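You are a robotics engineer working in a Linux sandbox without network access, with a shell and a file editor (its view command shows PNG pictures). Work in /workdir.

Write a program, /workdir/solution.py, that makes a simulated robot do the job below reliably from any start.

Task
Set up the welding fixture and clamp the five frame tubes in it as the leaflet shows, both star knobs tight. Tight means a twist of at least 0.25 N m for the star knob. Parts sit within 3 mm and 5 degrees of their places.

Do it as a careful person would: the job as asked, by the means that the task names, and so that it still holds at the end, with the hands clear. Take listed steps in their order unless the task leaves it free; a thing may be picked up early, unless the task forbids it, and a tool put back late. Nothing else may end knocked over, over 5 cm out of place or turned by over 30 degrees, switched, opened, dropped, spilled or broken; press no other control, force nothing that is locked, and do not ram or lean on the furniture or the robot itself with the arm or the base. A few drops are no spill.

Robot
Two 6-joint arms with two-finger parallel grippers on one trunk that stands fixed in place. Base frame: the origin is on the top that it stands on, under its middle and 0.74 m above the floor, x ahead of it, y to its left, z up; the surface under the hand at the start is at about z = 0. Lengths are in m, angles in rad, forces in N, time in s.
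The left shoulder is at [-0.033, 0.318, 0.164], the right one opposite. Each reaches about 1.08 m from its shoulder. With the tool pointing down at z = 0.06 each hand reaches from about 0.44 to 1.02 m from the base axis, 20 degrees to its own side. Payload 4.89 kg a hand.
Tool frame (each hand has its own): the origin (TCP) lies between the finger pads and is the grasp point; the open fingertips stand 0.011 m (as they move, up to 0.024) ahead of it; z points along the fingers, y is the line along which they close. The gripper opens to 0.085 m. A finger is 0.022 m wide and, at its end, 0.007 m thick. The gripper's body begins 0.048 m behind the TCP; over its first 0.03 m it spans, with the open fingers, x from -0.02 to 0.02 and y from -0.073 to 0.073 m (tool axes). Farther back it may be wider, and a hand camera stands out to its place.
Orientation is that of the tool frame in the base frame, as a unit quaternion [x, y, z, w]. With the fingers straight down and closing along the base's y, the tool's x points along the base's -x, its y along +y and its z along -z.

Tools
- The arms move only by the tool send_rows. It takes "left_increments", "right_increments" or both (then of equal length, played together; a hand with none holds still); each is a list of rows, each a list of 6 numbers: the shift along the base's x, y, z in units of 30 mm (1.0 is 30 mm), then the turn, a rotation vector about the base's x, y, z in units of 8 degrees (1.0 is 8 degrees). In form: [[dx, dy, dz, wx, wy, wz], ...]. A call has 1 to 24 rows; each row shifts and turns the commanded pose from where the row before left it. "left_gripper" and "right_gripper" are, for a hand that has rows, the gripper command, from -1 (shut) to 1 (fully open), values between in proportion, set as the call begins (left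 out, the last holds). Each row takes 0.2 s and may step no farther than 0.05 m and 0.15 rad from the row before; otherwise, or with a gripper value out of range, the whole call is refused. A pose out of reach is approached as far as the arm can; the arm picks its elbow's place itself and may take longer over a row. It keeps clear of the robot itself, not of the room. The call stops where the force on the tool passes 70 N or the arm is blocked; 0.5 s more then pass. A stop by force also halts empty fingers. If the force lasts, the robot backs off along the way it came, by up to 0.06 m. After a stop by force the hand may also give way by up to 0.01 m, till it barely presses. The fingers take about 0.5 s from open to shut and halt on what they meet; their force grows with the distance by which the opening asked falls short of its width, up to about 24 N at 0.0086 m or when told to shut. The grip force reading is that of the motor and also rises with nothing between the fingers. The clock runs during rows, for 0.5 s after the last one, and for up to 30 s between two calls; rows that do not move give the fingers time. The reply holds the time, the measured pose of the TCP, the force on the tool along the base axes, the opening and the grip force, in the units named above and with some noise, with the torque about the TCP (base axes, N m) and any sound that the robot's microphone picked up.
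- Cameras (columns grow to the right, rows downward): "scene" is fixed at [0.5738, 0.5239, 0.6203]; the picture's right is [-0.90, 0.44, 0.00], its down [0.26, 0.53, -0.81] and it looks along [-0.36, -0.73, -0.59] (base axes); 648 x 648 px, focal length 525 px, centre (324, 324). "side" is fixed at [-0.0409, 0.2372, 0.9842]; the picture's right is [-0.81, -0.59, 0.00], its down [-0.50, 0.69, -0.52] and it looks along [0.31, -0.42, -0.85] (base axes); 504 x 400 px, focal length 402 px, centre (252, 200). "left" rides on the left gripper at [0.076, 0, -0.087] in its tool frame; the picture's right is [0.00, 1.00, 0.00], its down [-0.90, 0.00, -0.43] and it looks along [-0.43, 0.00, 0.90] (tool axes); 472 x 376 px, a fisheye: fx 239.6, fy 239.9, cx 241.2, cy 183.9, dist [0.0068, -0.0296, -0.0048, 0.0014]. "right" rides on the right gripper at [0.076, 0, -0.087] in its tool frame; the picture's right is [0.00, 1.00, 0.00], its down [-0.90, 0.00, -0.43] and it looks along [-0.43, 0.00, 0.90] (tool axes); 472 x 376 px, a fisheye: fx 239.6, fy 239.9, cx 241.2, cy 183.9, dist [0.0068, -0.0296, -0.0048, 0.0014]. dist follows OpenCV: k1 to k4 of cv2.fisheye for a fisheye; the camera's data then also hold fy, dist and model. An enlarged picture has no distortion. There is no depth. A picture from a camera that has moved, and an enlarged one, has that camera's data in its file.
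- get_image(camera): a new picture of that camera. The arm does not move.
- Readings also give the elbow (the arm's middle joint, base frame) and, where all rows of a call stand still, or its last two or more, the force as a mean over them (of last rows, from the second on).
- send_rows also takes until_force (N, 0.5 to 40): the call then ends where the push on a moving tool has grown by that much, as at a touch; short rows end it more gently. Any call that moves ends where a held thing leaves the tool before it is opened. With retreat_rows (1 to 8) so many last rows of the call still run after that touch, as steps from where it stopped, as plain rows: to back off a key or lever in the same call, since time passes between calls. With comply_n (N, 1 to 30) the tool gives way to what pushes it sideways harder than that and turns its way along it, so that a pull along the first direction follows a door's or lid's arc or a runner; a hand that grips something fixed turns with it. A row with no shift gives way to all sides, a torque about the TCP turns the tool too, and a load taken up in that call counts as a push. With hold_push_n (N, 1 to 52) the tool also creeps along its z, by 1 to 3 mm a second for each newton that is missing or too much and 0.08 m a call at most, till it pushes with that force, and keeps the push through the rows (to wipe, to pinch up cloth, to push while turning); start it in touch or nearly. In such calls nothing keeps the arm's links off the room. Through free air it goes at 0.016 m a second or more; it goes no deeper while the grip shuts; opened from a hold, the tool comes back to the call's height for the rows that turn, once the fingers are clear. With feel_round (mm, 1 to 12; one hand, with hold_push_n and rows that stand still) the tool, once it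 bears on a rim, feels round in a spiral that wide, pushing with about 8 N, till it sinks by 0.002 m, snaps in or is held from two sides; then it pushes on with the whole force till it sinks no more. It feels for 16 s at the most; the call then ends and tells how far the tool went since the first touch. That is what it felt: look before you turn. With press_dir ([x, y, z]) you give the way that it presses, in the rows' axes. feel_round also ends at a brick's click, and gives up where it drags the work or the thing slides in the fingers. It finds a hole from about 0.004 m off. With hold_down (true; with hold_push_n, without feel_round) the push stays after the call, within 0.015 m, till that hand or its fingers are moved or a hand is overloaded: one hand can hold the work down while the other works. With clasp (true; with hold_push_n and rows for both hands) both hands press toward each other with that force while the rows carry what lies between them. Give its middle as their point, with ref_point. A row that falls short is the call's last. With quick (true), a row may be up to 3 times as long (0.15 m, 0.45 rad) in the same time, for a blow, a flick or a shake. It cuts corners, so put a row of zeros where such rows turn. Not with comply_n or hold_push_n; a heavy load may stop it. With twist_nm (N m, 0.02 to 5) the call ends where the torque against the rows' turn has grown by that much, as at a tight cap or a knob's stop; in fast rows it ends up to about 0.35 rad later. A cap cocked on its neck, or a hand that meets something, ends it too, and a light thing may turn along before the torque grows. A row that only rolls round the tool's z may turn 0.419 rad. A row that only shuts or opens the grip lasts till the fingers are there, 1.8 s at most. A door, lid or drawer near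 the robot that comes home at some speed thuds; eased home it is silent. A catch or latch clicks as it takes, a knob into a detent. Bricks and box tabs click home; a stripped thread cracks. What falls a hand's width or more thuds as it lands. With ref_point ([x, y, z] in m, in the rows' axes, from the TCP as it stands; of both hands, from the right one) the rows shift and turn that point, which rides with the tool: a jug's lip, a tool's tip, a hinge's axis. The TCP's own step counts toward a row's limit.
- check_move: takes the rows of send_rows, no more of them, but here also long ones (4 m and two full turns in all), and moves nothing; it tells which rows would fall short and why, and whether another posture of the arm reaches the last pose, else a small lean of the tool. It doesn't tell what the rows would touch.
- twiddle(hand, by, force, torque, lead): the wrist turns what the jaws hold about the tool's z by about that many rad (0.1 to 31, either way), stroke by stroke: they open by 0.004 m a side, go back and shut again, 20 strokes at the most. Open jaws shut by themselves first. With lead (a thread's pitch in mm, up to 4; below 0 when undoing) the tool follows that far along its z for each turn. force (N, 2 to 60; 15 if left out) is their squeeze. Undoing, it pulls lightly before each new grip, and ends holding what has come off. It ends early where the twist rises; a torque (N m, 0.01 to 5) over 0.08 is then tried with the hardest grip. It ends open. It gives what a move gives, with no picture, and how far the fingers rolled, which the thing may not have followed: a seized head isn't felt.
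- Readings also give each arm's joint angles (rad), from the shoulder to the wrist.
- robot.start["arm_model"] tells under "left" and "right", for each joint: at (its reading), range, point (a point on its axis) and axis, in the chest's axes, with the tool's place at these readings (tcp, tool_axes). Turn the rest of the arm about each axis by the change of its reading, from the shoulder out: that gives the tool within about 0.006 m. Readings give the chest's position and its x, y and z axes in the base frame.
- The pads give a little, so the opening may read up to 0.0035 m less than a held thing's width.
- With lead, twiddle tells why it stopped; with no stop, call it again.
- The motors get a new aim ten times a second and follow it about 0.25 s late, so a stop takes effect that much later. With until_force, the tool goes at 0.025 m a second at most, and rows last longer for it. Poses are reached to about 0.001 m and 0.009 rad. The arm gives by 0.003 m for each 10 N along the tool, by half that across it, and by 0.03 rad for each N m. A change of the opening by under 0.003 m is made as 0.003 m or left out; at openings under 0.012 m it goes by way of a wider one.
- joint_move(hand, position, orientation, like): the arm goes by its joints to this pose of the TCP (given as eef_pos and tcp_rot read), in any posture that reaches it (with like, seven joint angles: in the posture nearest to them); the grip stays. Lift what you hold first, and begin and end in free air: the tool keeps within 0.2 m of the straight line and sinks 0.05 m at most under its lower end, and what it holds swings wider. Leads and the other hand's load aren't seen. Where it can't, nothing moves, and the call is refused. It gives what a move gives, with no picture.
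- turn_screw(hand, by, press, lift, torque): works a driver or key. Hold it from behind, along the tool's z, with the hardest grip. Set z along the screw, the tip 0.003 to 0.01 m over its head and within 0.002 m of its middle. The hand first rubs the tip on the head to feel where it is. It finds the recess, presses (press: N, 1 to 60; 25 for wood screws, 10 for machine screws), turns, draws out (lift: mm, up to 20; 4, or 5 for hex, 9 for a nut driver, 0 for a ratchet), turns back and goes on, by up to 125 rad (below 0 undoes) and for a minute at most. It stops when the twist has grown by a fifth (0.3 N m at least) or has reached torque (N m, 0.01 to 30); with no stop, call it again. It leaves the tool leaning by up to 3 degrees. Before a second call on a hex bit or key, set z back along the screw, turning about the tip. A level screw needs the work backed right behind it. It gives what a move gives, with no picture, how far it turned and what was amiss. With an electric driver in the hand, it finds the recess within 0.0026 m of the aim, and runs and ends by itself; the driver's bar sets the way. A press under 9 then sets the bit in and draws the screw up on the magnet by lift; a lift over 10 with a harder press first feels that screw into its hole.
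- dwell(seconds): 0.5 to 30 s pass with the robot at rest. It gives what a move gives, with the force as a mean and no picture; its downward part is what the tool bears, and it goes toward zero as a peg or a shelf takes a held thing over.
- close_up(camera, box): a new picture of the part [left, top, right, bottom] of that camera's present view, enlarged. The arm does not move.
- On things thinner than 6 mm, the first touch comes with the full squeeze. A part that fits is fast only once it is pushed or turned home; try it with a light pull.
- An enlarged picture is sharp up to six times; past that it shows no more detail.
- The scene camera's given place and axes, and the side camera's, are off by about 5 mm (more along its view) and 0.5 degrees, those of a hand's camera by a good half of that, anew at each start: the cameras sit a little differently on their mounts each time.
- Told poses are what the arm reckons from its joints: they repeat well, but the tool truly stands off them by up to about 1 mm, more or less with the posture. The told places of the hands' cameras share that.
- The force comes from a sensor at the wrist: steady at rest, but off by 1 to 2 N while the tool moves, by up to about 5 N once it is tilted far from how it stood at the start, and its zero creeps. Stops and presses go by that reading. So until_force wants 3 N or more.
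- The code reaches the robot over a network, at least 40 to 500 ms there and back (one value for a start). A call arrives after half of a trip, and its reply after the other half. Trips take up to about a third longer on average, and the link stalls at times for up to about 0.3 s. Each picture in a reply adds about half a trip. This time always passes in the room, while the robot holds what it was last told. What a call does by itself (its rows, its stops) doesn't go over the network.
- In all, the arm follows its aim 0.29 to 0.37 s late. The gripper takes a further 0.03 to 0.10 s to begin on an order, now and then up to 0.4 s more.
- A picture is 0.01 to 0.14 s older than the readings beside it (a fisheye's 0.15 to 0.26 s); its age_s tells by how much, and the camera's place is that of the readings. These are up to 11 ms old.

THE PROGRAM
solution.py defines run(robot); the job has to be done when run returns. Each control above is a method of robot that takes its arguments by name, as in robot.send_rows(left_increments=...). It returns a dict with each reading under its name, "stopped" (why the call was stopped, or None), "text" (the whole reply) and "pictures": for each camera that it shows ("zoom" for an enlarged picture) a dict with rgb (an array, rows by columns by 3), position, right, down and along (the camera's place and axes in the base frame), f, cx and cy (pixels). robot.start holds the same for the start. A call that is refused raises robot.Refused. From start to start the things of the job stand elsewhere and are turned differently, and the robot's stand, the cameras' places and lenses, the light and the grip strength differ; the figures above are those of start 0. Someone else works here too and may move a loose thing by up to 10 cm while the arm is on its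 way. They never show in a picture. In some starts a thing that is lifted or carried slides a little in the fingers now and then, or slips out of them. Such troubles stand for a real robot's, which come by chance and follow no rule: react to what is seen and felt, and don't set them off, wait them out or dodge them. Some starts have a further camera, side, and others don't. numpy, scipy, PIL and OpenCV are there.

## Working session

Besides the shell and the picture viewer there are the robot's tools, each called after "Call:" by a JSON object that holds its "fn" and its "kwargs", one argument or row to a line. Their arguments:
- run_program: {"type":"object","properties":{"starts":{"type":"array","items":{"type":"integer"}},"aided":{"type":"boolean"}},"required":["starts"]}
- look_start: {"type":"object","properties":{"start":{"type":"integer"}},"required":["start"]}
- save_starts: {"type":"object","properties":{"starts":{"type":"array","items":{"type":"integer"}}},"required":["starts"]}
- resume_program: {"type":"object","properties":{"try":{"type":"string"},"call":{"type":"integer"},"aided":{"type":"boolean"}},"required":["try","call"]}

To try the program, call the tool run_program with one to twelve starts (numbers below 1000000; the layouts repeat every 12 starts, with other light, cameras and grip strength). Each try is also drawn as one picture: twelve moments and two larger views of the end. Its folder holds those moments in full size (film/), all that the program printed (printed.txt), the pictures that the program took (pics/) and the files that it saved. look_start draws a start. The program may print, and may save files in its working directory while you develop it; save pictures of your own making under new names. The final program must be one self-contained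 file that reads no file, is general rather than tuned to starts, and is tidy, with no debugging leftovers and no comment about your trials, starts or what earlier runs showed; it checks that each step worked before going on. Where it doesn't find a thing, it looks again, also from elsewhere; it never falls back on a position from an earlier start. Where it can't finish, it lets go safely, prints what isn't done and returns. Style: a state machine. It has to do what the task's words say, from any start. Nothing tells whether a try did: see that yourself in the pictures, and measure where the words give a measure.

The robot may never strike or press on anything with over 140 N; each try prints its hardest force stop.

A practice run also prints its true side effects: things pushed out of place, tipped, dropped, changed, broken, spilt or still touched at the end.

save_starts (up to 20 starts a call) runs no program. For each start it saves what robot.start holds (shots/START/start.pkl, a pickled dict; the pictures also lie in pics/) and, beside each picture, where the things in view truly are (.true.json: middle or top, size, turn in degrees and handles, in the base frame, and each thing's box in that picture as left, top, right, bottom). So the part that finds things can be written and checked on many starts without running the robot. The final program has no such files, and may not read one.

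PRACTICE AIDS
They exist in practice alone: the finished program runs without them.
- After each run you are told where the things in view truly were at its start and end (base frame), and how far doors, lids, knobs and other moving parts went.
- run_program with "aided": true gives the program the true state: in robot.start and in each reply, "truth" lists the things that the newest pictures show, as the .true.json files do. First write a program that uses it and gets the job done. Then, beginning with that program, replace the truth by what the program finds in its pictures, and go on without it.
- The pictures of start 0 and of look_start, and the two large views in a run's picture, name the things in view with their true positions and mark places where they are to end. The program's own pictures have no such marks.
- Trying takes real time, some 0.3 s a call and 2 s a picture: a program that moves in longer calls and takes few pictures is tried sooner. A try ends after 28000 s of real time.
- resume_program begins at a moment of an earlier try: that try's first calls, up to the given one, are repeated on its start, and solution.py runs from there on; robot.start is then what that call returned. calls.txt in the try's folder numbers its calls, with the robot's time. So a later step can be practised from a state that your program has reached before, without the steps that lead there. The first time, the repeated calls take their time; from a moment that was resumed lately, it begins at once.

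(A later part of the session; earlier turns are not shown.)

Call:
{"fn": "run_program", "kwargs": {
  "starts": [48,49,50,51,52,53,54,55,56,57,58,59],
  "aided": true
}}

```text
start 48: the program ran to its end; ended at 1833 s after 776 calls; force stops 0; side effects: none; picture: runs/020_start48/film.png
truly, at the start (base frame, m): corner block middle [0.377, 0.045, 0.022], turned -90.0 degrees; corner block middle [0.377, -0.06, 0.022], turned -90.0 degrees; corner block middle [0.638, -0.007, 0.019], turned 79.0 degrees; corner block middle [0.482, -0.06, 0.022], turned -90.0 degrees; stop pin middle [0.123, 0.025, 0.026], turned 50.0 degrees; stop pin middle [0.598, 0.095, 0.026], turned 173.0 degrees; stop pin middle [0.573, -0.061, 0.026], turned 86.0 degrees; stop pin middle [0.24, -0.19, 0.026], turned 90.0 degrees; long tube middle [0.126, -0.205, 0.013], turned -66.0 degrees; long tube middle [0.219, -0.544, 0.013], turned -83.0 degrees; short tube middle [0.312, -0.601, 0.013], turned 55.0 degrees; short tube middle [0.315, -0.865, 0.013], turned -72.0 degrees; short tube middle [0.393, -0.652, 0.013], turned -95.0 degrees; clamp bar middle [0.468, -0.649, 0.005], turned -90.0 degrees; thick washer middle [0.213, -0.759, 0.004], turned 160.0 degrees; clamp bar middle [0.597, -0.668, 0.005], turned -162.0 degrees
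truly, at the end (base frame, m): corner block middle [0.48, -0.49, 0.044], turned -90.0 degrees; corner block middle [0.33, -0.19, 0.044], turned 90.0 degrees; corner block middle [0.33, -0.49, 0.044], turned -180.0 degrees; corner block middle [0.48, -0.19, 0.044], turned 0.0 degrees; stop pin middle [0.405, -0.365, 0.052], turned -57.0 degrees; stop pin middle [0.405, -0.465, 0.052], turned -78.0 degrees; stop pin middle [0.405, -0.315, 0.052], turned 56.0 degrees; stop pin middle [0.405, -0.215, 0.052], turned 118.0 degrees; long tube middle [0.329, -0.339, 0.053], turned -90.0 degrees; long tube middle [0.481, -0.339, 0.053], turned -90.0 degrees; short tube middle [0.404, -0.341, 0.053], turned 0.0 degrees; short tube middle [0.406, -0.189, 0.052], turned 0.0 degrees; short tube middle [0.404, -0.49, 0.053], turned 0.0 degrees; clamp bar middle [0.405, -0.415, 0.07], turned 0.0 degrees; thick washer middle [0.406, -0.415, 0.079], turned -117.0 degrees; clamp bar middle [0.405, -0.265, 0.07], turned 180.0 degrees
DROP short tube at [0.   0.15 0.05] call 311
carry: dropped
DROP stop pin at [ 0.   -0.13  0.07] call 397
carry: dropped
inspect: the stop pin does not show as it did
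DROP short tube at [ 0.   -0.    0.09] call 519
carry: dropped
DROP clamp bar at [0.   0.08 0.09] call 577
carry: dropped
DROP clamp bar at [0.02 0.06 0.09] call 606
carry: dropped
The fixture is set up and both knobs are tight.
real 1971s cpu 151s troubles 6 mem 257

start 49: the program ran to its end; ended at 3779 s after 1564 calls; force stops 0; side effects: none; picture: runs/020_start49/film.png
truly, at the start (base frame, m): corner block middle [0.162, -0.253, 0.019], turned -8.0 degrees; corner block middle [0.377, -0.16, 0.022], turned -90.0 degrees; corner block middle [0.659, -0.134, 0.019], turned 98.0 degrees; corner block middle [0.482, -0.16, 0.022], turned -90.0 degrees; stop pin middle [0.547, -0.028, 0.026], turned 36.0 degrees; stop pin middle [0.515, 0.026, 0.012], turned -29.0 degrees; stop pin middle [0.447, 0.093, 0.012], turned -157.0 degrees; stop pin middle [0.119, -0.086, 0.026], turned 171.0 degrees; long tube middle [0.227, -0.273, 0.013], turned -89.0 degrees; long tube middle [0.235, -0.643, 0.013], turned -85.0 degrees; short tube middle [0.145, -0.827, 0.013], turned -83.0 degrees; short tube middle [0.167, -0.547, 0.013], turned 97.0 degrees; short tube middle [0.349, -0.875, 0.013], turned -26.0 degrees; clamp bar middle [0.455, -0.772, 0.005], turned -90.0 degrees; thick washer middle [0.227, -0.852, 0.004], turned -156.0 degrees; clamp bar middle [0.563, -0.741, 0.005], turned -59.0 degrees
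truly, at the end (base frame, m): corner block middle [0.33, -0.29, 0.044], turned 90.0 degrees; corner block middle [0.48, -0.59, 0.044], turned -90.0 degrees; corner block middle [0.33, -0.59, 0.044], turned -180.0 degrees; corner block middle [0.48, -0.29, 0.044], turned 0.0 degrees; stop pin middle [0.405, -0.415, 0.052], turned -1.0 degrees; stop pin middle [0.405, -0.315, 0.052], turned -41.0 degrees; stop pin middle [0.405, -0.565, 0.052], turned -52.0 degrees; stop pin middle [0.405, -0.465, 0.052], turned -139.0 degrees; long tube middle [0.329, -0.439, 0.053], turned 90.0 degrees; long tube middle [0.481, -0.439, 0.053], turned -90.0 degrees; short tube middle [0.406, -0.289, 0.053], turned 0.0 degrees; short tube middle [0.404, -0.44, 0.053], turned -180.0 degrees; short tube middle [0.406, -0.591, 0.053], turned 0.0 degrees; clamp bar middle [0.405, -0.365, 0.07], turned 0.0 degrees; thick washer middle [0.405, -0.515, 0.079], turned -98.0 degrees; clamp bar middle [0.405, -0.515, 0.07], turned 0.0 degrees
DROP corner block at [ 0.08 -0.15  0.07] call 142
carry: dropped
The corner block has slid in the fingers.
approach: the short tube does not show where it should be
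lift: the short tube is not in the fingers
DROP stop pin at [ 0.   -0.03  0.07] call 439
carry: dropped
DROP stop pin at [0.22 0.38 0.07] call 520
carry: dropped
DROP stop pin at [0.09 0.52 0.04] call 587
carry: dropped
DROP thick washer at [-0.04  0.21  0.06] call 754
carry: dropped
choose: no hand can get hold of the thick washer
choose: no hand can get hold of the thick washer
choose: no hand can get hold of the thick washer
choose: no hand can get hold of the thick washer
choose: no hand can get hold of the thick washer
choose: no hand can get hold of the thick washer
choose: no hand can get hold of the thick washer
choose: no hand can get hold of the thick washer
choose: no hand can get hold of the thick washer
choose: no hand can get hold of the thick washer
choose: no hand can get hold of the thick washer
choose: no hand can get hold of the thick washer
choose: no hand can get hold of the thick washer
choose: no hand can get hold of the thick washer
choose: no hand can get hold of the thick washer
choose: no hand can get hold of the thick washer
choose: no hand can get hold of the thick washer
choose: no hand can get hold of the thick washer
choose: no hand can get hold of the thick washer
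choose: no hand can get hold of the thick washer
choose: no hand can get hold of the thick washer
choose: no hand can get hold of the thick washer
choose: no hand can get hold of the thick washer
choose: no hand can get hold of the thick washer
choose: no hand can get hold of the thick washer
choose: no hand can get hold of the thick washer
choose: no hand can get hold of the thick washer
choose: no hand can get hold of the thick washer
choose: no hand can get hold of the thick washer
choose: no hand can get hold of the thick washer
choose: no hand can get hold of the thick washer
choose: no hand can get hold of the thick washer
choose: no hand can get hold of the thick washer
choose: no hand can get hold of the thick washer
Not done: step 8, thick washer 2 of 2; step 9, star knob 1 of 2; step 9, star knob 2 of 2
real 4359s cpu 838s troubles 41 mem 327

start 50: the program ran to its end; ended at 2830 s after 1070 calls; force stops 0; side effects: none; picture: runs/020_start50/film.png
truly, at the start (base frame, m): corner block middle [0.105, 0.072, 0.019], turned 61.0 degrees; corner block middle [0.377, 0.19, 0.022], turned -90.0 degrees; corner block middle [0.606, 0.222, 0.019], turned 179.0 degrees; corner block middle [0.482, 0.19, 0.022], turned -90.0 degrees; stop pin middle [0.546, 0.308, 0.026], turned -165.0 degrees; stop pin middle [0.409, 0.403, 0.012], turned -3.0 degrees; stop pin middle [0.173, -0.05, 0.026], turned 58.0 degrees; stop pin middle [0.102, 0.21, 0.026], turned 62.0 degrees; long tube middle [0.231, 0.092, 0.013], turned -90.0 degrees; long tube middle [0.23, -0.262, 0.013], turned -93.0 degrees; short tube middle [0.135, -0.235, 0.013], turned 95.0 degrees; short tube middle [0.303, -0.42, 0.013], turned -102.0 degrees; short tube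 middle [0.4, -0.403, 0.013], turned -92.0 degrees; clamp bar middle [0.48, -0.617, 0.005], turned 1.0 degrees; thick washer middle [0.222, -0.546, 0.004], turned -104.0 degrees; clamp bar middle [0.595, -0.464, 0.005], turned 32.0 degrees
truly, at the end (base frame, m): corner block middle [0.48, -0.24, 0.044], turned -90.0 degrees; corner block middle [0.48, 0.06, 0.044], turned 0.0 degrees; corner block middle [0.33, -0.24, 0.044], turned -180.0 degrees; corner block middle [0.33, 0.06, 0.044], turned 90.0 degrees; stop pin middle [0.405, -0.115, 0.052], turned 149.0 degrees; stop pin middle [0.405, -0.215, 0.052], turned 117.0 degrees; stop pin middle [0.405, -0.065, 0.052], turned 77.0 degrees; stop pin middle [0.405, 0.035, 0.052], turned 44.0 degrees; long tube middle [0.481, -0.089, 0.053], turned -90.0 degrees; long tube middle [0.329, -0.091, 0.053], turned -90.0 degrees; short tube middle [0.404, -0.241, 0.053], turned 180.0 degrees; short tube middle [0.405, 0.06, 0.053], turned 0.0 degrees; short tube middle [0.404, -0.091, 0.053], turned -180.0 degrees; clamp bar middle [0.406, -0.166, 0.07], turned 0.0 degrees; thick washer middle [0.39, -0.4, 0.014], turned -109.0 degrees; clamp bar middle [0.406, -0.015, 0.07], turned 0.0 degrees
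inspect: the corner block does not show as it did
DROP short tube at [0.   0.15 0.05] call 341
carry: dropped
DROP clamp bar at [ 0.   -0.07  0.08] call 546
carry: dropped
DROP thick washer at [-0.02 -0.31  0.06] call 650
carry: dropped
approach: the thick washer does not show where it should be
No thick washer is known.
No thick washer is known.
approach: the thick washer does not show where it should be
approach: the thick washer does not show where it should be
approach: the thick washer does not show where it should be
No thick washer is known.
Not done: step 8, thick washer 1 of 2; step 9, star knob 1 of 2; step 9, star knob 2 of 2
real 3204s cpu 358s troubles 8 mem 322

start 51: the program ran to its end; ended at 3705 s after 1493 calls; force stops 0; side effects: none; picture: runs/020_start51/film.png
truly, at the start (base frame, m): corner block middle [0.377, 0.345, 0.022], turned -90.0 degrees; corner block middle [0.377, 0.24, 0.022], turned -90.0 degrees; corner block middle [0.558, 0.35, 0.02], turned 103.0 degrees; corner block middle [0.482, 0.24, 0.022], turned -90.0 degrees; stop pin middle [0.159, 0.115, 0.026], turned -102.0 degrees; stop pin middle [0.101, 0.195, 0.026], turned -49.0 degrees; stop pin middle [0.14, 0.252, 0.026], turned 74.0 degrees; stop pin middle [0.371, 0.421, 0.026], turned -128.0 degrees; long tube middle [0.226, 0.13, 0.013], turned -93.0 degrees; long tube middle [0.231, -0.214, 0.013], turned -96.0 degrees; short tube middle [0.211, -0.46, 0.013], turned -116.0 degrees; short tube middle [0.404, -0.349, 0.013], turned -98.0 degrees; short tube middle [0.406, -0.551, 0.013], turned 8.0 degrees; clamp bar middle [0.466, -0.398, 0.005], turned -90.0 degrees; thick washer middle [0.106, -0.148, 0.004], turned -152.0 degrees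; clamp bar middle [0.583, -0.398, 0.005], turned -74.0 degrees
truly, at the end (base frame, m): corner block middle [0.33, -0.19, 0.044], turned 180.0 degrees; corner block middle [0.48, 0.11, 0.044], turned 0.0 degrees; corner block middle [0.48, -0.19, 0.044], turned -90.0 degrees; corner block middle [0.33, 0.11, 0.044], turned 90.0 degrees; stop pin middle [0.405, -0.015, 0.052], turned -127.0 degrees; stop pin middle [0.405, 0.085, 0.052], turned -87.0 degrees; stop pin middle [0.405, -0.065, 0.052], turned 33.0 degrees; stop pin middle [0.405, -0.165, 0.052], turned 123.0 degrees; long tube middle [0.329, -0.041, 0.053], turned -90.0 degrees; long tube middle [0.481, -0.039, 0.053], turned -90.0 degrees; short tube middle [0.406, -0.039, 0.053], turned 0.0 degrees; short tube middle [0.406, 0.111, 0.053], turned 0.0 degrees; short tube middle [0.406, -0.191, 0.053], turned 0.0 degrees; clamp bar middle [0.405, -0.114, 0.07], turned -180.0 degrees; thick washer middle [0.405, -0.115, 0.079], turned -174.0 degrees; clamp bar middle [0.406, 0.036, 0.07], turned 0.0 degrees
inspect: the corner block does not show as it did
inspect: the corner block does not show as it did
The corner block has slid in the fingers.
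DROP thick washer at [-0.04  0.24  0.07] call 620
carry: dropped
choose: no hand can get hold of the thick washer
choose: no hand can get hold of the thick washer
choose: no hand can get hold of the thick washer
choose: no hand can get hold of the thick washer
choose: no hand can get hold of the thick washer
choose: no hand can get hold of the thick washer
choose: no hand can get hold of the thick washer
choose: no hand can get hold of the thick washer
choose: no hand can get hold of the thick washer
choose: no hand can get hold of the thick washer
choose: no hand can get hold of the thick washer
choose: no hand can get hold of the thick washer
choose: no hand can get hold of the thick washer
choose: no hand can get hold of the thick washer
choose: no hand can get hold of the thick washer
choose: no hand can get hold of the thick washer
choose: no hand can get hold of the thick washer
choose: no hand can get hold of the thick washer
choose: no hand can get hold of the thick washer
choose: no hand can get hold of the thick washer
choose: no hand can get hold of the thick washer
choose: no hand can get hold of the thick washer
choose: no hand can get hold of the thick washer
choose: no hand can get hold of the thick washer
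choose: no hand can get hold of the thick washer
choose: no hand can get hold of the thick washer
choose: no hand can get hold of the thick washer
choose: no hand can get hold of the thick washer
choose: no hand can get hold of the thick washer
choose: no hand can get hold of the thick washer
choose: no hand can get hold of the thick washer
choose: no hand can get hold of the thick washer
choose: no hand can get hold of the thick washer
choose: no hand can get hold of the thick washer
choose: no hand can get hold of the thick washer
choose: no hand can get hold of the thick washer
choose: no hand can get hold of the thick washer
choose: no hand can get hold of the thick washer
Not done: step 8, thick washer 2 of 2; step 9, star knob 1 of 2; step 9, star knob 2 of 2
real 4649s cpu 1070s troubles 41 mem 332

start 52: the program ran to its end; ended at 2542 s after 1018 calls; force stops 0; side effects: none; picture: runs/020_start52/film.png
truly, at the start (base frame, m): corner block middle [0.259, -0.079, 0.021], turned -77.0 degrees; corner block middle [0.377, -0.26, 0.022], turned -90.0 degrees; corner block middle [0.482, -0.155, 0.022], turned -90.0 degrees; corner block middle [0.627, -0.16, 0.019], turned 106.0 degrees; stop pin middle [0.364, -0.061, 0.026], turned -138.0 degrees; stop pin middle [0.104, -0.077, 0.026], turned 34.0 degrees; stop pin middle [0.45, -0.031, 0.026], turned 72.0 degrees; stop pin middle [0.056, -0.212, 0.026], turned -88.0 degrees; long tube middle [0.219, -0.374, 0.013], turned -95.0 degrees; long tube middle [0.231, -0.722, 0.013], turned -90.0 degrees; short tube middle [0.058, -0.779, 0.013], turned -88.0 degrees; short tube middle [0.106, -0.578, 0.013], turned -135.0 degrees; short tube middle [0.38, -0.858, 0.013],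 turned -82.0 degrees; clamp bar middle [0.455, -0.905, 0.005], turned -86.0 degrees; thick washer middle [0.315, -1.093, 0.004], turned 112.0 degrees; clamp bar middle [0.627, -0.937, 0.005], turned -49.0 degrees
truly, at the end (base frame, m): corner block middle [0.33, -0.39, 0.044], turned 90.0 degrees; corner block middle [0.48, -0.39, 0.044], turned 0.0 degrees; corner block middle [0.48, -0.69, 0.044], turned -90.0 degrees; corner block middle [0.33, -0.69, 0.044], turned -180.0 degrees; stop pin middle [0.405, -0.515, 0.052], turned 158.0 degrees; stop pin middle [0.405, -0.415, 0.052], turned -37.0 degrees; stop pin middle [0.405, -0.565, 0.052], turned -6.0 degrees; stop pin middle [0.405, -0.665, 0.052], turned 91.0 degrees; long tube middle [0.33, -0.541, 0.053], turned 90.0 degrees; long tube middle [0.481, -0.539, 0.053], turned -90.0 degrees; short tube middle [0.404, -0.389, 0.053], turned 0.0 degrees; short tube middle [0.404, -0.541, 0.053], turned 0.0 degrees; short tube middle [0.406, -0.689, 0.053], turned -1.0 degrees; clamp bar middle [0.405, -0.616, 0.07], turned 0.0 degrees; thick washer middle [0.405, -0.615, 0.079], turned 159.0 degrees; clamp bar middle [0.405, -0.465, 0.07], turned 0.0 degrees
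inspect: the corner block does not show as it did
DROP long tube at [-0.07 -0.12  0.06] call 285
carry: dropped
DROP long tube at [-0.06 -0.04  0.05] call 314
carry: dropped
inspect: the stop pin does not show as it did
inspect: the stop pin does not show as it did
DROP clamp bar at [ 0.04 -0.21  0.07] call 611
carry: dropped
DROP thick washer at [-0.06  0.23  0.06] call 713
carry: dropped
No thick washer is known.
No thick washer is known.
No thick washer is known.
No thick washer is known.
No thick washer is known.
Not done: step 8, thick washer 2 of 2; step 9, star knob 1 of 2; step 9, star knob 2 of 2
real 2970s cpu 351s troubles 7 mem 307

start 53: the program ran to its end; ended at 3301 s after 1455 calls; force stops 0; side effects: none; picture: runs/020_start53/film.png
truly, at the start (base frame, m): corner block middle [0.617, 0.251, 0.019], turned -126.0 degrees; corner block middle [0.377, 0.14, 0.022], turned -90.0 degrees; corner block middle [0.482, 0.245, 0.022], turned -90.0 degrees; corner block middle [0.623, 0.143, 0.019], turned 168.0 degrees; stop pin middle [0.464, 0.072, 0.026], turned -40.0 degrees; stop pin middle [0.172, 0.036, 0.026], turned 84.0 degrees; stop pin middle [0.112, -0.119, 0.026], turned -140.0 degrees; stop pin middle [0.402, 0.27, 0.03], turned 101.0 degrees; long tube middle [0.227, 0.059, 0.013], turned -90.0 degrees; long tube middle [0.24, -0.309, 0.013], turned -91.0 degrees; short tube middle [0.307, -0.476, 0.013], turned -98.0 degrees; short tube middle [0.106, -0.291, 0.013], turned 109.0 degrees; short tube middle [0.211, -0.663, 0.013], turned -4.0 degrees; clamp bar middle [0.44, -0.421, 0.005], turned -13.0 degrees; thick washer middle [0.173, -0.498, 0.004], turned -35.0 degrees; clamp bar middle [0.622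, -0.535, 0.005], turned 153.0 degrees
truly, at the end (base frame, m): corner block middle [0.33, -0.29, 0.044], turned -180.0 degrees; corner block middle [0.33, 0.01, 0.044], turned 90.0 degrees; corner block middle [0.48, -0.29, 0.044], turned -90.0 degrees; corner block middle [0.48, 0.01, 0.044], turned 0.0 degrees; stop pin middle [0.405, -0.265, 0.052], turned -63.0 degrees; stop pin middle [0.405, -0.115, 0.052], turned 59.0 degrees; stop pin middle [0.38, -0.026, 0.052], turned 59.0 degrees; stop pin middle [0.405, -0.165, 0.052], turned 57.0 degrees; long tube middle [0.329, -0.14, 0.053], turned -90.0 degrees; long tube middle [0.481, -0.139, 0.053], turned -90.0 degrees; short tube middle [0.404, 0.011, 0.053], turned 0.0 degrees; short tube middle [0.106, -0.291, 0.013], turned 109.0 degrees; short tube middle [0.404, -0.291, 0.053], turned 0.0 degrees; clamp bar middle [0.44, -0.421, 0.005], turned -13.0 degrees; thick washer middle [0.173, -0.498, 0.004], turned -35.0 degrees; clamp bar middle [0.622, -0.535, 0.005], turned 153.0 degrees
inspect: the corner block does not show as it did
DROP corner block at [0.08 0.16 0.05] call 160
carry: dropped
grasp: the fingers met something 3 mm above the corner block
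grasp: the fingers met something 7 mm above the corner block
grasp: the fingers met something 7 mm above the corner block
grasp: the fingers met something 5 mm above the corner block
grasp: the fingers met something 11 mm above the corner block
grasp: the fingers met something 9 mm above the corner block
grasp: the fingers met something 8 mm above the corner block
The corner block has slid in the fingers.
DROP long tube at [-0.1   0.06  0.05] call 517
carry: dropped
inspect: the stop pin does not show as it did
lift: the stop pin is not in the fingers
inspect: the stop pin does not show as it did
DROP stop pin at [0.   0.13 0.12] call 823
carry: dropped
choose: no hand can get hold of the stop pin
choose: no hand can get hold of the stop pin
choose: no hand can get hold of the stop pin
choose: no hand can get hold of the stop pin
choose: no hand can get hold of the stop pin
choose: no hand can get hold of the stop pin
choose: no hand can get hold of the stop pin
choose: no hand can get hold of the stop pin
choose: no hand can get hold of the stop pin
choose: no hand can get hold of the stop pin
choose: no hand can get hold of the stop pin
choose: no hand can get hold of the stop pin
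choose: no hand can get hold of the stop pin
choose: no hand can get hold of the stop pin
choose: no hand can get hold of the stop pin
choose: no hand can get hold of the stop pin
choose: no hand can get hold of the stop pin
choose: no hand can get hold of the stop pin
choose: no hand can get hold of the stop pin
choose: no hand can get hold of the stop pin
choose: no hand can get hold of the stop pin
choose: no hand can get hold of the stop pin
choose: no hand can get hold of the stop pin
choose: no hand can get hold of the stop pin
choose: no hand can get hold of the stop pin
choose: no hand can get hold of the stop pin
choose: no hand can get hold of the stop pin
Not done: step 5, stop pin 4 of 4; step 6, short tube 1 of 1; step 7, clamp bar 1 of 2; step 7, clamp bar 2 of 2; step 8, thick washer 1 of 2; step 8, thick washer 2 of 2; step 9, star knob 1 of 2; step 9, star knob 2 of 2
real 3533s cpu 471s troubles 41 mem 261

start 54: the program ran to its end; ended at 2391 s after 1007 calls; force stops 0; side effects: none; picture: runs/020_start54/film.png
truly, at the start (base frame, m): corner block middle [0.377, -0.055, 0.022], turned -90.0 degrees; corner block middle [0.068, -0.159, 0.019], turned -46.0 degrees; corner block middle [0.56, -0.015, 0.019], turned 118.0 degrees; corner block middle [0.482, -0.16, 0.022], turned -90.0 degrees; stop pin middle [0.342, 0.039, 0.026], turned -118.0 degrees; stop pin middle [0.186, -0.031, 0.026], turned 105.0 degrees; stop pin middle [0.6, -0.149, 0.026], turned 3.0 degrees; stop pin middle [0.141, -0.293, 0.026], turned 169.0 degrees; long tube middle [0.231, -0.258, 0.013], turned -90.0 degrees; long tube middle [0.084, -0.64, 0.013], turned -112.0 degrees; short tube middle [0.215, -0.505, 0.013], turned 74.0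 degrees; short tube middle [0.327, -0.854, 0.013], turned 10.0 degrees; short tube middle [0.511, -0.783, 0.013], turned 88.0 degrees; clamp bar middle [0.451, -0.734, 0.005], turned -97.0 degrees; thick washer middle [0.235, -0.641, 0.004], turned 7.0 degrees; clamp bar middle [0.621, -0.849, 0.005], turned 101.0 degrees
truly, at the end (base frame, m): corner block middle [0.48, -0.29, 0.044], turned 0.0 degrees; corner block middle [0.48, -0.59, 0.044], turned -90.0 degrees; corner block middle [0.33, -0.29, 0.044], turned 90.0 degrees; corner block middle [0.33, -0.59, 0.044], turned -180.0 degrees; stop pin middle [0.405, -0.315, 0.052], turned -102.0 degrees; stop pin middle [0.405, -0.465, 0.052], turned -1.0 degrees; stop pin middle [0.405, -0.415, 0.052], turned -38.0 degrees; stop pin middle [0.405, -0.565, 0.052], turned 11.0 degrees; long tube middle [0.481, -0.439, 0.053], turned -90.0 degrees; long tube middle [0.329, -0.44, 0.053], turned -90.0 degrees; short tube middle [0.404, -0.44, 0.053], turned 179.0 degrees; short tube middle [0.404, -0.591, 0.053], turned 0.0 degrees; short tube middle [0.404, -0.29, 0.053], turned -180.0 degrees; clamp bar middle [0.406, -0.514, 0.07], turned -180.0 degrees; thick washer middle [0.406, -0.515, 0.079], turned 41.0 degrees; clamp bar middle [0.406, -0.364, 0.07], turned -180.0 degrees
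DROP corner block at [0.08 0.19 0.05] call 114
carry: dropped
approach: the corner block does not show where it should be
inspect: the corner block does not show as it did
DROP corner block at [-0.03 -0.09  0.1 ] call 331
carry: dropped
seat: the corner block stopped 25 mm above its place
seat: the corner block stopped 19 mm above its place
The corner block has slid in the fingers.
DROP long tube at [ 0.08 -0.    0.08] call 428
carry: dropped
DROP long tube at [-0.08 -0.02  0.05] call 487
carry: dropped
DROP short tube at [-0.01 -0.24  0.05] call 574
carry: dropped
lift: the short tube is not in the fingers
inspect: the stop pin does not show as it did
DROP short tube at [-0.18 -0.17  0.05] call 777
carry: dropped
DROP short tube at [0.   0.   0.07] call 808
carry: dropped
The fixture is set up and both knobs are tight.
real 2680s cpu 284s troubles 13 mem 294

start 55: the program ran to its end; ended at 2104 s after 926 calls; force stops 0; side effects: none; picture: runs/020_start55/film.png
truly, at the start (base frame, m): corner block middle [0.377, -0.155, 0.022], turned -90.0 degrees; corner block middle [0.59, -0.206, 0.019], turned -109.0 degrees; corner block middle [0.506, -0.06, 0.019], turned -139.0 degrees; corner block middle [0.482, -0.26, 0.022], turned -90.0 degrees; stop pin middle [0.176, -0.127, 0.026], turned 173.0 degrees; stop pin middle [0.344, -0.322, 0.026], turned -16.0 degrees; stop pin middle [0.173, -0.568, 0.026], turned 136.0 degrees; stop pin middle [0.155, -0.496, 0.026], turned 161.0 degrees; long tube middle [0.224, -0.315, 0.013], turned -89.0 degrees; long tube middle [0.135, -0.799, 0.013], turned 9.0 degrees; short tube middle [0.476, -1.057, 0.013], turned 13.0 degrees; short tube middle [0.376, -0.813, 0.013], turned -37.0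 degrees; short tube middle [0.335, -0.967, 0.013], turned 171.0 degrees; clamp bar middle [0.46, -0.88, 0.005], turned -90.0 degrees; thick washer middle [0.222, -0.874, 0.004], turned 66.0 degrees; clamp bar middle [0.593, -0.915, 0.005], turned -71.0 degrees
truly, at the end (base frame, m): corner block middle [0.33, -0.69, 0.044], turned -180.0 degrees; corner block middle [0.48, -0.69, 0.044], turned -90.0 degrees; corner block middle [0.33, -0.39, 0.044], turned 90.0 degrees; corner block middle [0.48, -0.39, 0.044], turned 0.0 degrees; stop pin middle [0.405, -0.565, 0.052], turned 34.0 degrees; stop pin middle [0.405, -0.415, 0.052], turned -30.0 degrees; stop pin middle [0.406, -0.515, 0.052], turned 32.0 degrees; stop pin middle [0.405, -0.665, 0.052], turned -74.0 degrees; long tube middle [0.33, -0.539, 0.053], turned 90.0 degrees; long tube middle [0.481, -0.54, 0.052], turned 90.0 degrees; short tube middle [0.406, -0.541, 0.053], turned 0.0 degrees; short tube middle [0.406, -0.691, 0.053], turned 0.0 degrees; short tube middle [0.406, -0.389, 0.053], turned 180.0 degrees; clamp bar middle [0.405, -0.615, 0.07], turned 0.0 degrees; thick washer middle [0.405, -0.616, 0.079], turned 92.0 degrees; clamp bar middle [0.405, -0.466, 0.07], turned 0.0 degrees
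DROP corner block at [ 0.09 -0.17  0.15] call 167
carry: dropped
DROP long tube at [ 0.08 -0.    0.08] call 277
carry: dropped
DROP long tube at [-0.06 -0.02  0.11] call 336
carry: dropped
DROP short tube at [-0.   -0.15  0.07] call 393
carry: dropped
DROP short tube at [ 0.   -0.14  0.05] call 421
carry: dropped
approach: the short tube does not show where it should be
DROP stop pin at [0.   0.02 0.11] call 529
carry: dropped
DROP stop pin at [-0.23 -0.22  0.04] call 559
carry: dropped
lift: the stop pin is not in the fingers
inspect: the stop pin does not show as it did
The star knob has slid in the fingers.
The fixture is set up and both knobs are tight.
real 2264s cpu 165s troubles 10 mem 266

start 56: the program ran to its end; ended at 2723 s after 1358 calls; force stops 0; side effects: none; picture: runs/020_start56/film.png
truly, at the start (base frame, m): corner block middle [0.377, -0.055, 0.022], turned -90.0 degrees; corner block middle [0.377, -0.16, 0.022], turned -90.0 degrees; corner block middle [0.594, -0.159, 0.019], turned -131.0 degrees; corner block middle [0.482, -0.16, 0.022], turned -90.0 degrees; stop pin middle [0.143, -0.049, 0.026], turned -5.0 degrees; stop pin middle [0.488, -0.227, 0.026], turned -83.0 degrees; stop pin middle [0.326, 0.04, 0.026], turned 112.0 degrees; stop pin middle [0.579, 0.006, 0.012], turned -86.0 degrees; long tube middle [0.233, -0.234, 0.013], turned -88.0 degrees; long tube middle [0.234, -0.609, 0.013], turned -89.0 degrees; short tube middle [0.353, -0.748, 0.013], turned -72.0 degrees; short tube middle [0.141, -0.576, 0.013], turned 41.0 degrees; short tube middle [0.138, -0.761, 0.013], turned 0.0 degrees; clamp bar middle [0.515, -0.774, 0.005], turned -79.0 degrees; thick washer middle [0.072, -0.662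, 0.004], turned -151.0 degrees; clamp bar middle [0.639, -0.798, 0.005], turned 69.0 degrees
truly, at the end (base frame, m): corner block middle [0.48, -0.29, 0.044], turned 0.0 degrees; corner block middle [0.48, -0.59, 0.044], turned -90.0 degrees; corner block middle [0.33, -0.29, 0.044], turned 90.0 degrees; corner block middle [0.33, -0.59, 0.044], turned -180.0 degrees; stop pin middle [0.405, -0.415, 0.052], turned -80.0 degrees; stop pin middle [0.405, -0.465, 0.052], turned -154.0 degrees; stop pin middle [0.368, 0.021, 0.012], turned 66.0 degrees; stop pin middle [0.405, -0.315, 0.052], turned -11.0 degrees; long tube middle [0.481, -0.439, 0.053], turned -90.0 degrees; long tube middle [0.33, -0.439, 0.053], turned -90.0 degrees; short tube middle [0.406, -0.591, 0.053], turned 0.0 degrees; short tube middle [0.141, -0.576, 0.013], turned 41.0 degrees; short tube middle [0.406, -0.289, 0.053], turned -180.0 degrees; clamp bar middle [0.515, -0.774, 0.005], turned -79.0 degrees; thick washer middle [0.072, -0.662, 0.004], turned -151.0 degrees; clamp bar middle [0.639, -0.798, 0.005], turned 69.0 degrees
DROP long tube at [-0.12 -0.11  0.04] call 245
carry: dropped
lift: the long tube is not in the fingers
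approach: the long tube does not show where it should be
lift: the stop pin is not in the fingers
choose: no hand can get hold of the stop pin
choose: no hand can get hold of the stop pin
choose: no hand can get hold of the stop pin
choose: no hand can get hold of the stop pin
choose: no hand can get hold of the stop pin
DROP stop pin at [0.   0.12 0.09] call 599
carry: dropped
choose: no hand can get hold of the stop pin
choose: no hand can get hold of the stop pin
choose: no hand can get hold of the stop pin
choose: no hand can get hold of the stop pin
choose: no hand can get hold of the stop pin
choose: no hand can get hold of the stop pin
choose: no hand can get hold of the stop pin
choose: no hand can get hold of the stop pin
choose: no hand can get hold of the stop pin
choose: no hand can get hold of the stop pin
choose: no hand can get hold of the stop pin
choose: no hand can get hold of the stop pin
choose: no hand can get hold of the stop pin
choose: no hand can get hold of the stop pin
choose: no hand can get hold of the stop pin
choose: no hand can get hold of the stop pin
choose: no hand can get hold of the stop pin
choose: no hand can get hold of the stop pin
choose: no hand can get hold of the stop pin
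choose: no hand can get hold of the stop pin
choose: no hand can get hold of the stop pin
choose: no hand can get hold of the stop pin
choose: no hand can get hold of the stop pin
choose: no hand can get hold of the stop pin
choose: no hand can get hold of the stop pin
choose: no hand can get hold of the stop pin
choose: no hand can get hold of the stop pin
choose: no hand can get hold of the stop pin
choose: no hand can get hold of the stop pin
choose: no hand can get hold of the stop pin
choose: no hand can get hold of the stop pin
Not done: step 5, stop pin 1 of 4; step 6, short tube 1 of 1; step 7, clamp bar 1 of 2; step 7, clamp bar 2 of 2; step 8, thick washer 1 of 2; step 8, thick washer 2 of 2; step 9, star knob 1 of 2; step 9, star knob 2 of 2
real 3167s cpu 434s troubles 41 mem 251

start 57: the program ran to its end; ended at 3704 s after 1574 calls; force stops 0; side effects: none; picture: runs/020_start57/film.png
truly, at the start (base frame, m): corner block middle [0.582, -0.163, 0.019], turned -144.0 degrees; corner block middle [0.377, -0.26, 0.022], turned -90.0 degrees; corner block middle [0.482, -0.155, 0.022], turned -90.0 degrees; corner block middle [0.087, -0.259, 0.019], turned -142.0 degrees; stop pin middle [0.182, -0.235, 0.026], turned -114.0 degrees; stop pin middle [0.548, -0.259, 0.026], turned -56.0 degrees; stop pin middle [0.221, -0.071, 0.026], turned 149.0 degrees; stop pin middle [0.177, -0.467, 0.026], turned -130.0 degrees; long tube middle [0.24, -0.359, 0.013], turned -87.0 degrees; long tube middle [0.107, -0.711, 0.013], turned -66.0 degrees; short tube middle [0.251, -0.757, 0.013], turned -53.0 degrees; short tube middle [0.341, -0.845, 0.013], turned -95.0 degrees; short tube middle [0.389, -0.892, 0.013], turned -92.0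 degrees; clamp bar middle [0.48, -1.018, 0.005], turned -65.0 degrees; thick washer middle [0.238, -0.985, 0.004], turned 35.0 degrees; clamp bar middle [0.634, -0.921, 0.005], turned 88.0 degrees
truly, at the end (base frame, m): corner block middle [0.33, -0.69, 0.044], turned -180.0 degrees; corner block middle [0.48, -0.39, 0.044], turned 0.0 degrees; corner block middle [0.48, -0.69, 0.044], turned -90.0 degrees; corner block middle [0.33, -0.39, 0.044], turned 90.0 degrees; stop pin middle [0.405, -0.415, 0.052], turned -162.0 degrees; stop pin middle [0.405, -0.515, 0.052], turned -90.0 degrees; stop pin middle [0.405, -0.565, 0.052], turned 52.0 degrees; stop pin middle [0.405, -0.665, 0.052], turned -51.0 degrees; long tube middle [0.33, -0.54, 0.053], turned 90.0 degrees; long tube middle [0.481, -0.54, 0.053], turned 90.0 degrees; short tube middle [0.406, -0.54, 0.053], turned 0.0 degrees; short tube middle [0.406, -0.69, 0.053], turned 0.0 degrees; short tube middle [0.404, -0.39, 0.053], turned 0.0 degrees; clamp bar middle [0.406, -0.615, 0.07], turned 0.0 degrees; thick washer middle [0.406, -0.615, 0.079], turned 60.0 degrees; clamp bar middle [0.405, -0.465, 0.07], turned 0.0 degrees
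DROP corner block at [-0.07 -0.16  0.08] call 166
carry: dropped
DROP long tube at [-0.06 -0.03  0.21] call 277
carry: dropped
verify: the short tube does not show in its place
DROP thick washer at [-0.02 -0.23  0.07] call 609
carry: dropped
DROP thick washer at [-0.   -0.16  0.05] call 638
carry: dropped
lift: the thick washer is not in the fingers
DROP thick washer at [0.   0.09 0.07] call 718
carry: dropped
grasp: the fingers met something 33 mm above the thick washer
approach: the thick washer does not show where it should be
grasp: the fingers met something 31 mm above the thick washer
approach: the thick washer does not show where it should be
approach: the thick washer does not show where it should be
grasp: the fingers met something 31 mm above the thick washer
approach: the thick washer does not show where it should be
choose: no hand can get hold of the thick washer
choose: no hand can get hold of the thick washer
choose: no hand can get hold of the thick washer
choose: no hand can get hold of the thick washer
choose: no hand can get hold of the thick washer
choose: no hand can get hold of the thick washer
choose: no hand can get hold of the thick washer
approach: the thick washer does not show where it should be
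choose: no hand can get hold of the thick washer
choose: no hand can get hold of the thick washer
grasp: the fingers met something 31 mm above the thick washer
choose: no hand can get hold of the thick washer
choose: no hand can get hold of the thick washer
choose: no hand can get hold of the thick washer
choose: no hand can get hold of the thick washer
approach: the thick washer does not show where it should be
choose: no hand can get hold of the thick washer
choose: no hand can get hold of the thick washer
choose: no hand can get hold of the thick washer
grasp: the fingers met something 31 mm above the thick washer
choose: no hand can get hold of the thick washer
choose: no hand can get hold of the thick washer
choose: no hand can get hold of the thick washer
choose: no hand can get hold of the thick washer
choose: no hand can get hold of the thick washer
choose: no hand can get hold of the thick washer
choose: no hand can get hold of the thick washer
Not done: step 8, thick washer 2 of 2; step 9, star knob 1 of 2; step 9, star knob 2 of 2
real 4221s cpu 765s troubles 41 mem 300

start 58: the program ran to its end; ended at 2693 s after 1131 calls; force stops 0; side effects: none; picture: runs/020_start58/film.png
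truly, at the start (base frame, m): corner block middle [0.107, -0.078, 0.019], turned 47.0 degrees; corner block middle [0.377, -0.16, 0.022], turned -90.0 degrees; corner block middle [0.67, -0.145, 0.019], turned 75.0 degrees; corner block middle [0.662, -0.018, 0.019], turned -179.0 degrees; stop pin middle [0.232, -0.046, 0.026], turned 39.0 degrees; stop pin middle [0.186, 0.006, 0.026], turned -58.0 degrees; stop pin middle [0.18, -0.307, 0.026], turned -26.0 degrees; stop pin middle [0.178, -0.507, 0.026], turned -174.0 degrees; long tube middle [0.231, -0.258, 0.013], turned -90.0 degrees; long tube middle [0.231, -0.622, 0.013], turned -90.0 degrees; short tube middle [0.145, -0.634, 0.013], turned 50.0 degrees; short tube middle [0.301, -0.748, 0.013], turned 78.0 degrees; short tube middle [0.16, -0.93, 0.013], turned -169.0 degrees; clamp bar middle [0.458, -0.78, 0.005], turned 91.0 degrees; thick washer middle [0.391, -0.8, 0.004], turned 85.0 degrees; clamp bar middle [0.582, -0.809, 0.005], turned 42.0 degrees
truly, at the end (base frame, m): corner block middle [0.48, -0.59, 0.044], turned -90.0 degrees; corner block middle [0.48, -0.29, 0.044], turned 0.0 degrees; corner block middle [0.33, -0.59, 0.044], turned -180.0 degrees; corner block middle [0.33, -0.29, 0.044], turned 90.0 degrees; stop pin middle [0.405, -0.415, 0.052], turned -40.0 degrees; stop pin middle [0.405, -0.465, 0.052], turned -165.0 degrees; stop pin middle [0.405, -0.315, 0.052], turned 8.0 degrees; stop pin middle [0.405, -0.565, 0.052], turned 110.0 degrees; long tube middle [0.329, -0.439, 0.053], turned 90.0 degrees; long tube middle [0.481, -0.44, 0.053], turned -90.0 degrees; short tube middle [0.404, -0.44, 0.053], turned 180.0 degrees; short tube middle [0.404, -0.59, 0.053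], turned -180.0 degrees; short tube middle [0.404, -0.289, 0.053], turned 0.0 degrees; clamp bar middle [0.406, -0.364, 0.07], turned 180.0 degrees; thick washer middle [0.405, -0.514, 0.079], turned 135.0 degrees; clamp bar middle [0.405, -0.515, 0.07], turned 0.0 degrees
DROP corner block at [ 0.08 -0.15  0.06] call 140
carry: dropped
lift: the corner block is not in the fingers
The corner block has slid in the fingers.
inspect: the corner block does not show as it did
DROP clamp bar at [ 0.04 -0.2   0.06] call 549
carry: dropped
lift: the clamp bar is not in the fingers
DROP clamp bar at [ 0.   -0.08  0.12] call 627
carry: dropped
DROP clamp bar at [ 0.   -0.08  0.07] call 655
carry: dropped
inspect: the clamp bar does not show as it did
DROP clamp bar at [0.03 0.07 0.17] call 703
carry: dropped
DROP clamp bar at [0.01 0.07 0.07] call 790
carry: dropped
lift: the thick washer is not in the fingers
DROP thick washer at [ 0.02 -0.21  0.06] call 870
carry: dropped
The star knob has slid in the fingers.
lift: the star knob is not in the fingers
inspect: the star knob does not show as it did
The star knob has slid in the fingers.
lift: the star knob is not in the fingers
The fixture is set up and both knobs are tight.
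real 3009s cpu 303s troubles 15 mem 252

start 59: the program ran to its end; ended at 3581 s after 1519 calls; force stops 0; side effects: none; picture: runs/020_start59/film.png
truly, at the start (base frame, m): corner block middle [0.571, 0.236, 0.019], turned 90.0 degrees; corner block middle [0.377, 0.24, 0.022], turned -90.0 degrees; corner block middle [0.523, 0.4, 0.022], turned 165.0 degrees; corner block middle [0.482, 0.24, 0.022], turned -90.0 degrees; stop pin middle [0.172, 0.174, 0.026], turned -101.0 degrees; stop pin middle [0.225, 0.422, 0.026], turned -160.0 degrees; stop pin middle [0.167, -0.086, 0.026], turned 137.0 degrees; stop pin middle [0.312, 0.441, 0.026], turned -149.0 degrees; long tube middle [0.235, 0.163, 0.013], turned -86.0 degrees; long tube middle [0.231, -0.222, 0.013], turned -90.0 degrees; short tube middle [0.277, -0.299, 0.013], turned -79.0 degrees; short tube middle [0.108, -0.177, 0.013], turned 104.0 degrees; short tube middle [0.55, -0.288, 0.013], turned -10.0 degrees; clamp bar middle [0.444, -0.394, 0.005], turned -95.0 degrees; thick washer middle [0.148, -0.304, 0.004], turned 137.0 degrees; clamp bar middle [0.6, -0.412, 0.005], turned -45.0 degrees
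truly, at the end (base frame, m): corner block middle [0.48, -0.19, 0.044], turned -90.0 degrees; corner block middle [0.48, 0.11, 0.044], turned 0.0 degrees; corner block middle [0.33, -0.19, 0.044], turned 180.0 degrees; corner block middle [0.33, 0.11, 0.044], turned 90.0 degrees; stop pin middle [0.405, -0.065, 0.052], turned -123.0 degrees; stop pin middle [0.405, -0.165, 0.052], turned 79.0 degrees; stop pin middle [0.405, -0.015, 0.052], turned 172.0 degrees; stop pin middle [0.405, 0.085, 0.052], turned 101.0 degrees; long tube middle [0.329, -0.041, 0.053], turned -90.0 degrees; long tube middle [0.481, -0.04, 0.053], turned -90.0 degrees; short tube middle [0.404, -0.191, 0.053], turned 0.0 degrees; short tube middle [0.404, 0.111, 0.053], turned 180.0 degrees; short tube middle [0.406, -0.04, 0.053], turned 0.0 degrees; clamp bar middle [0.405, 0.035, 0.07], turned 2.0 degrees; thick washer middle [0.359, -0.151, 0.044], turned 66.0 degrees; clamp bar middle [0.405, -0.115, 0.07], turned 0.0 degrees
inspect: the corner block does not show as it did
DROP long tube at [0.07 0.   0.05] call 248
carry: dropped
DROP long tube at [0.07 0.   0.05] call 277
carry: dropped
DROP short tube at [ 0.   -0.15  0.08] call 347
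carry: dropped
DROP stop pin at [ 0.01 -0.12  0.07] call 529
carry: dropped
DROP clamp bar at [0.   0.07 0.09] call 638
carry: dropped
grasp: the fingers shut to 0 mm on the thick washer
DROP thick washer at [-0.02 -0.09  0.07] call 730
carry: dropped
choose: no hand can get hold of the thick washer
approach: the thick washer does not show where it should be
choose: no hand can get hold of the thick washer
choose: no hand can get hold of the thick washer
choose: no hand can get hold of the thick washer
choose: no hand can get hold of the thick washer
choose: no hand can get hold of the thick washer
choose: no hand can get hold of the thick washer
choose: no hand can get hold of the thick washer
choose: no hand can get hold of the thick washer
choose: no hand can get hold of the thick washer
choose: no hand can get hold of the thick washer
choose: no hand can get hold of the thick washer
choose: no hand can get hold of the thick washer
choose: no hand can get hold of the thick washer
choose: no hand can get hold of the thick washer
choose: no hand can get hold of the thick washer
choose: no hand can get hold of the thick washer
choose: no hand can get hold of the thick washer
choose: no hand can get hold of the thick washer
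choose: no hand can get hold of the thick washer
choose: no hand can get hold of the thick washer
choose: no hand can get hold of the thick washer
choose: no hand can get hold of the thick washer
choose: no hand can get hold of the thick washer
choose: no hand can get hold of the thick washer
choose: no hand can get hold of the thick washer
choose: no hand can get hold of the thick washer
choose: no hand can get hold of the thick washer
choose: no hand can get hold of the thick washer
choose: no hand can get hold of the thick washer
choose: no hand can get hold of the thick washer
choose: no hand can get hold of the thick washer
Not done: step 8, thick washer 1 of 2; step 9, star knob 1 of 2; step 9, star knob 2 of 2
real 4204s cpu 862s troubles 41 mem 330
```

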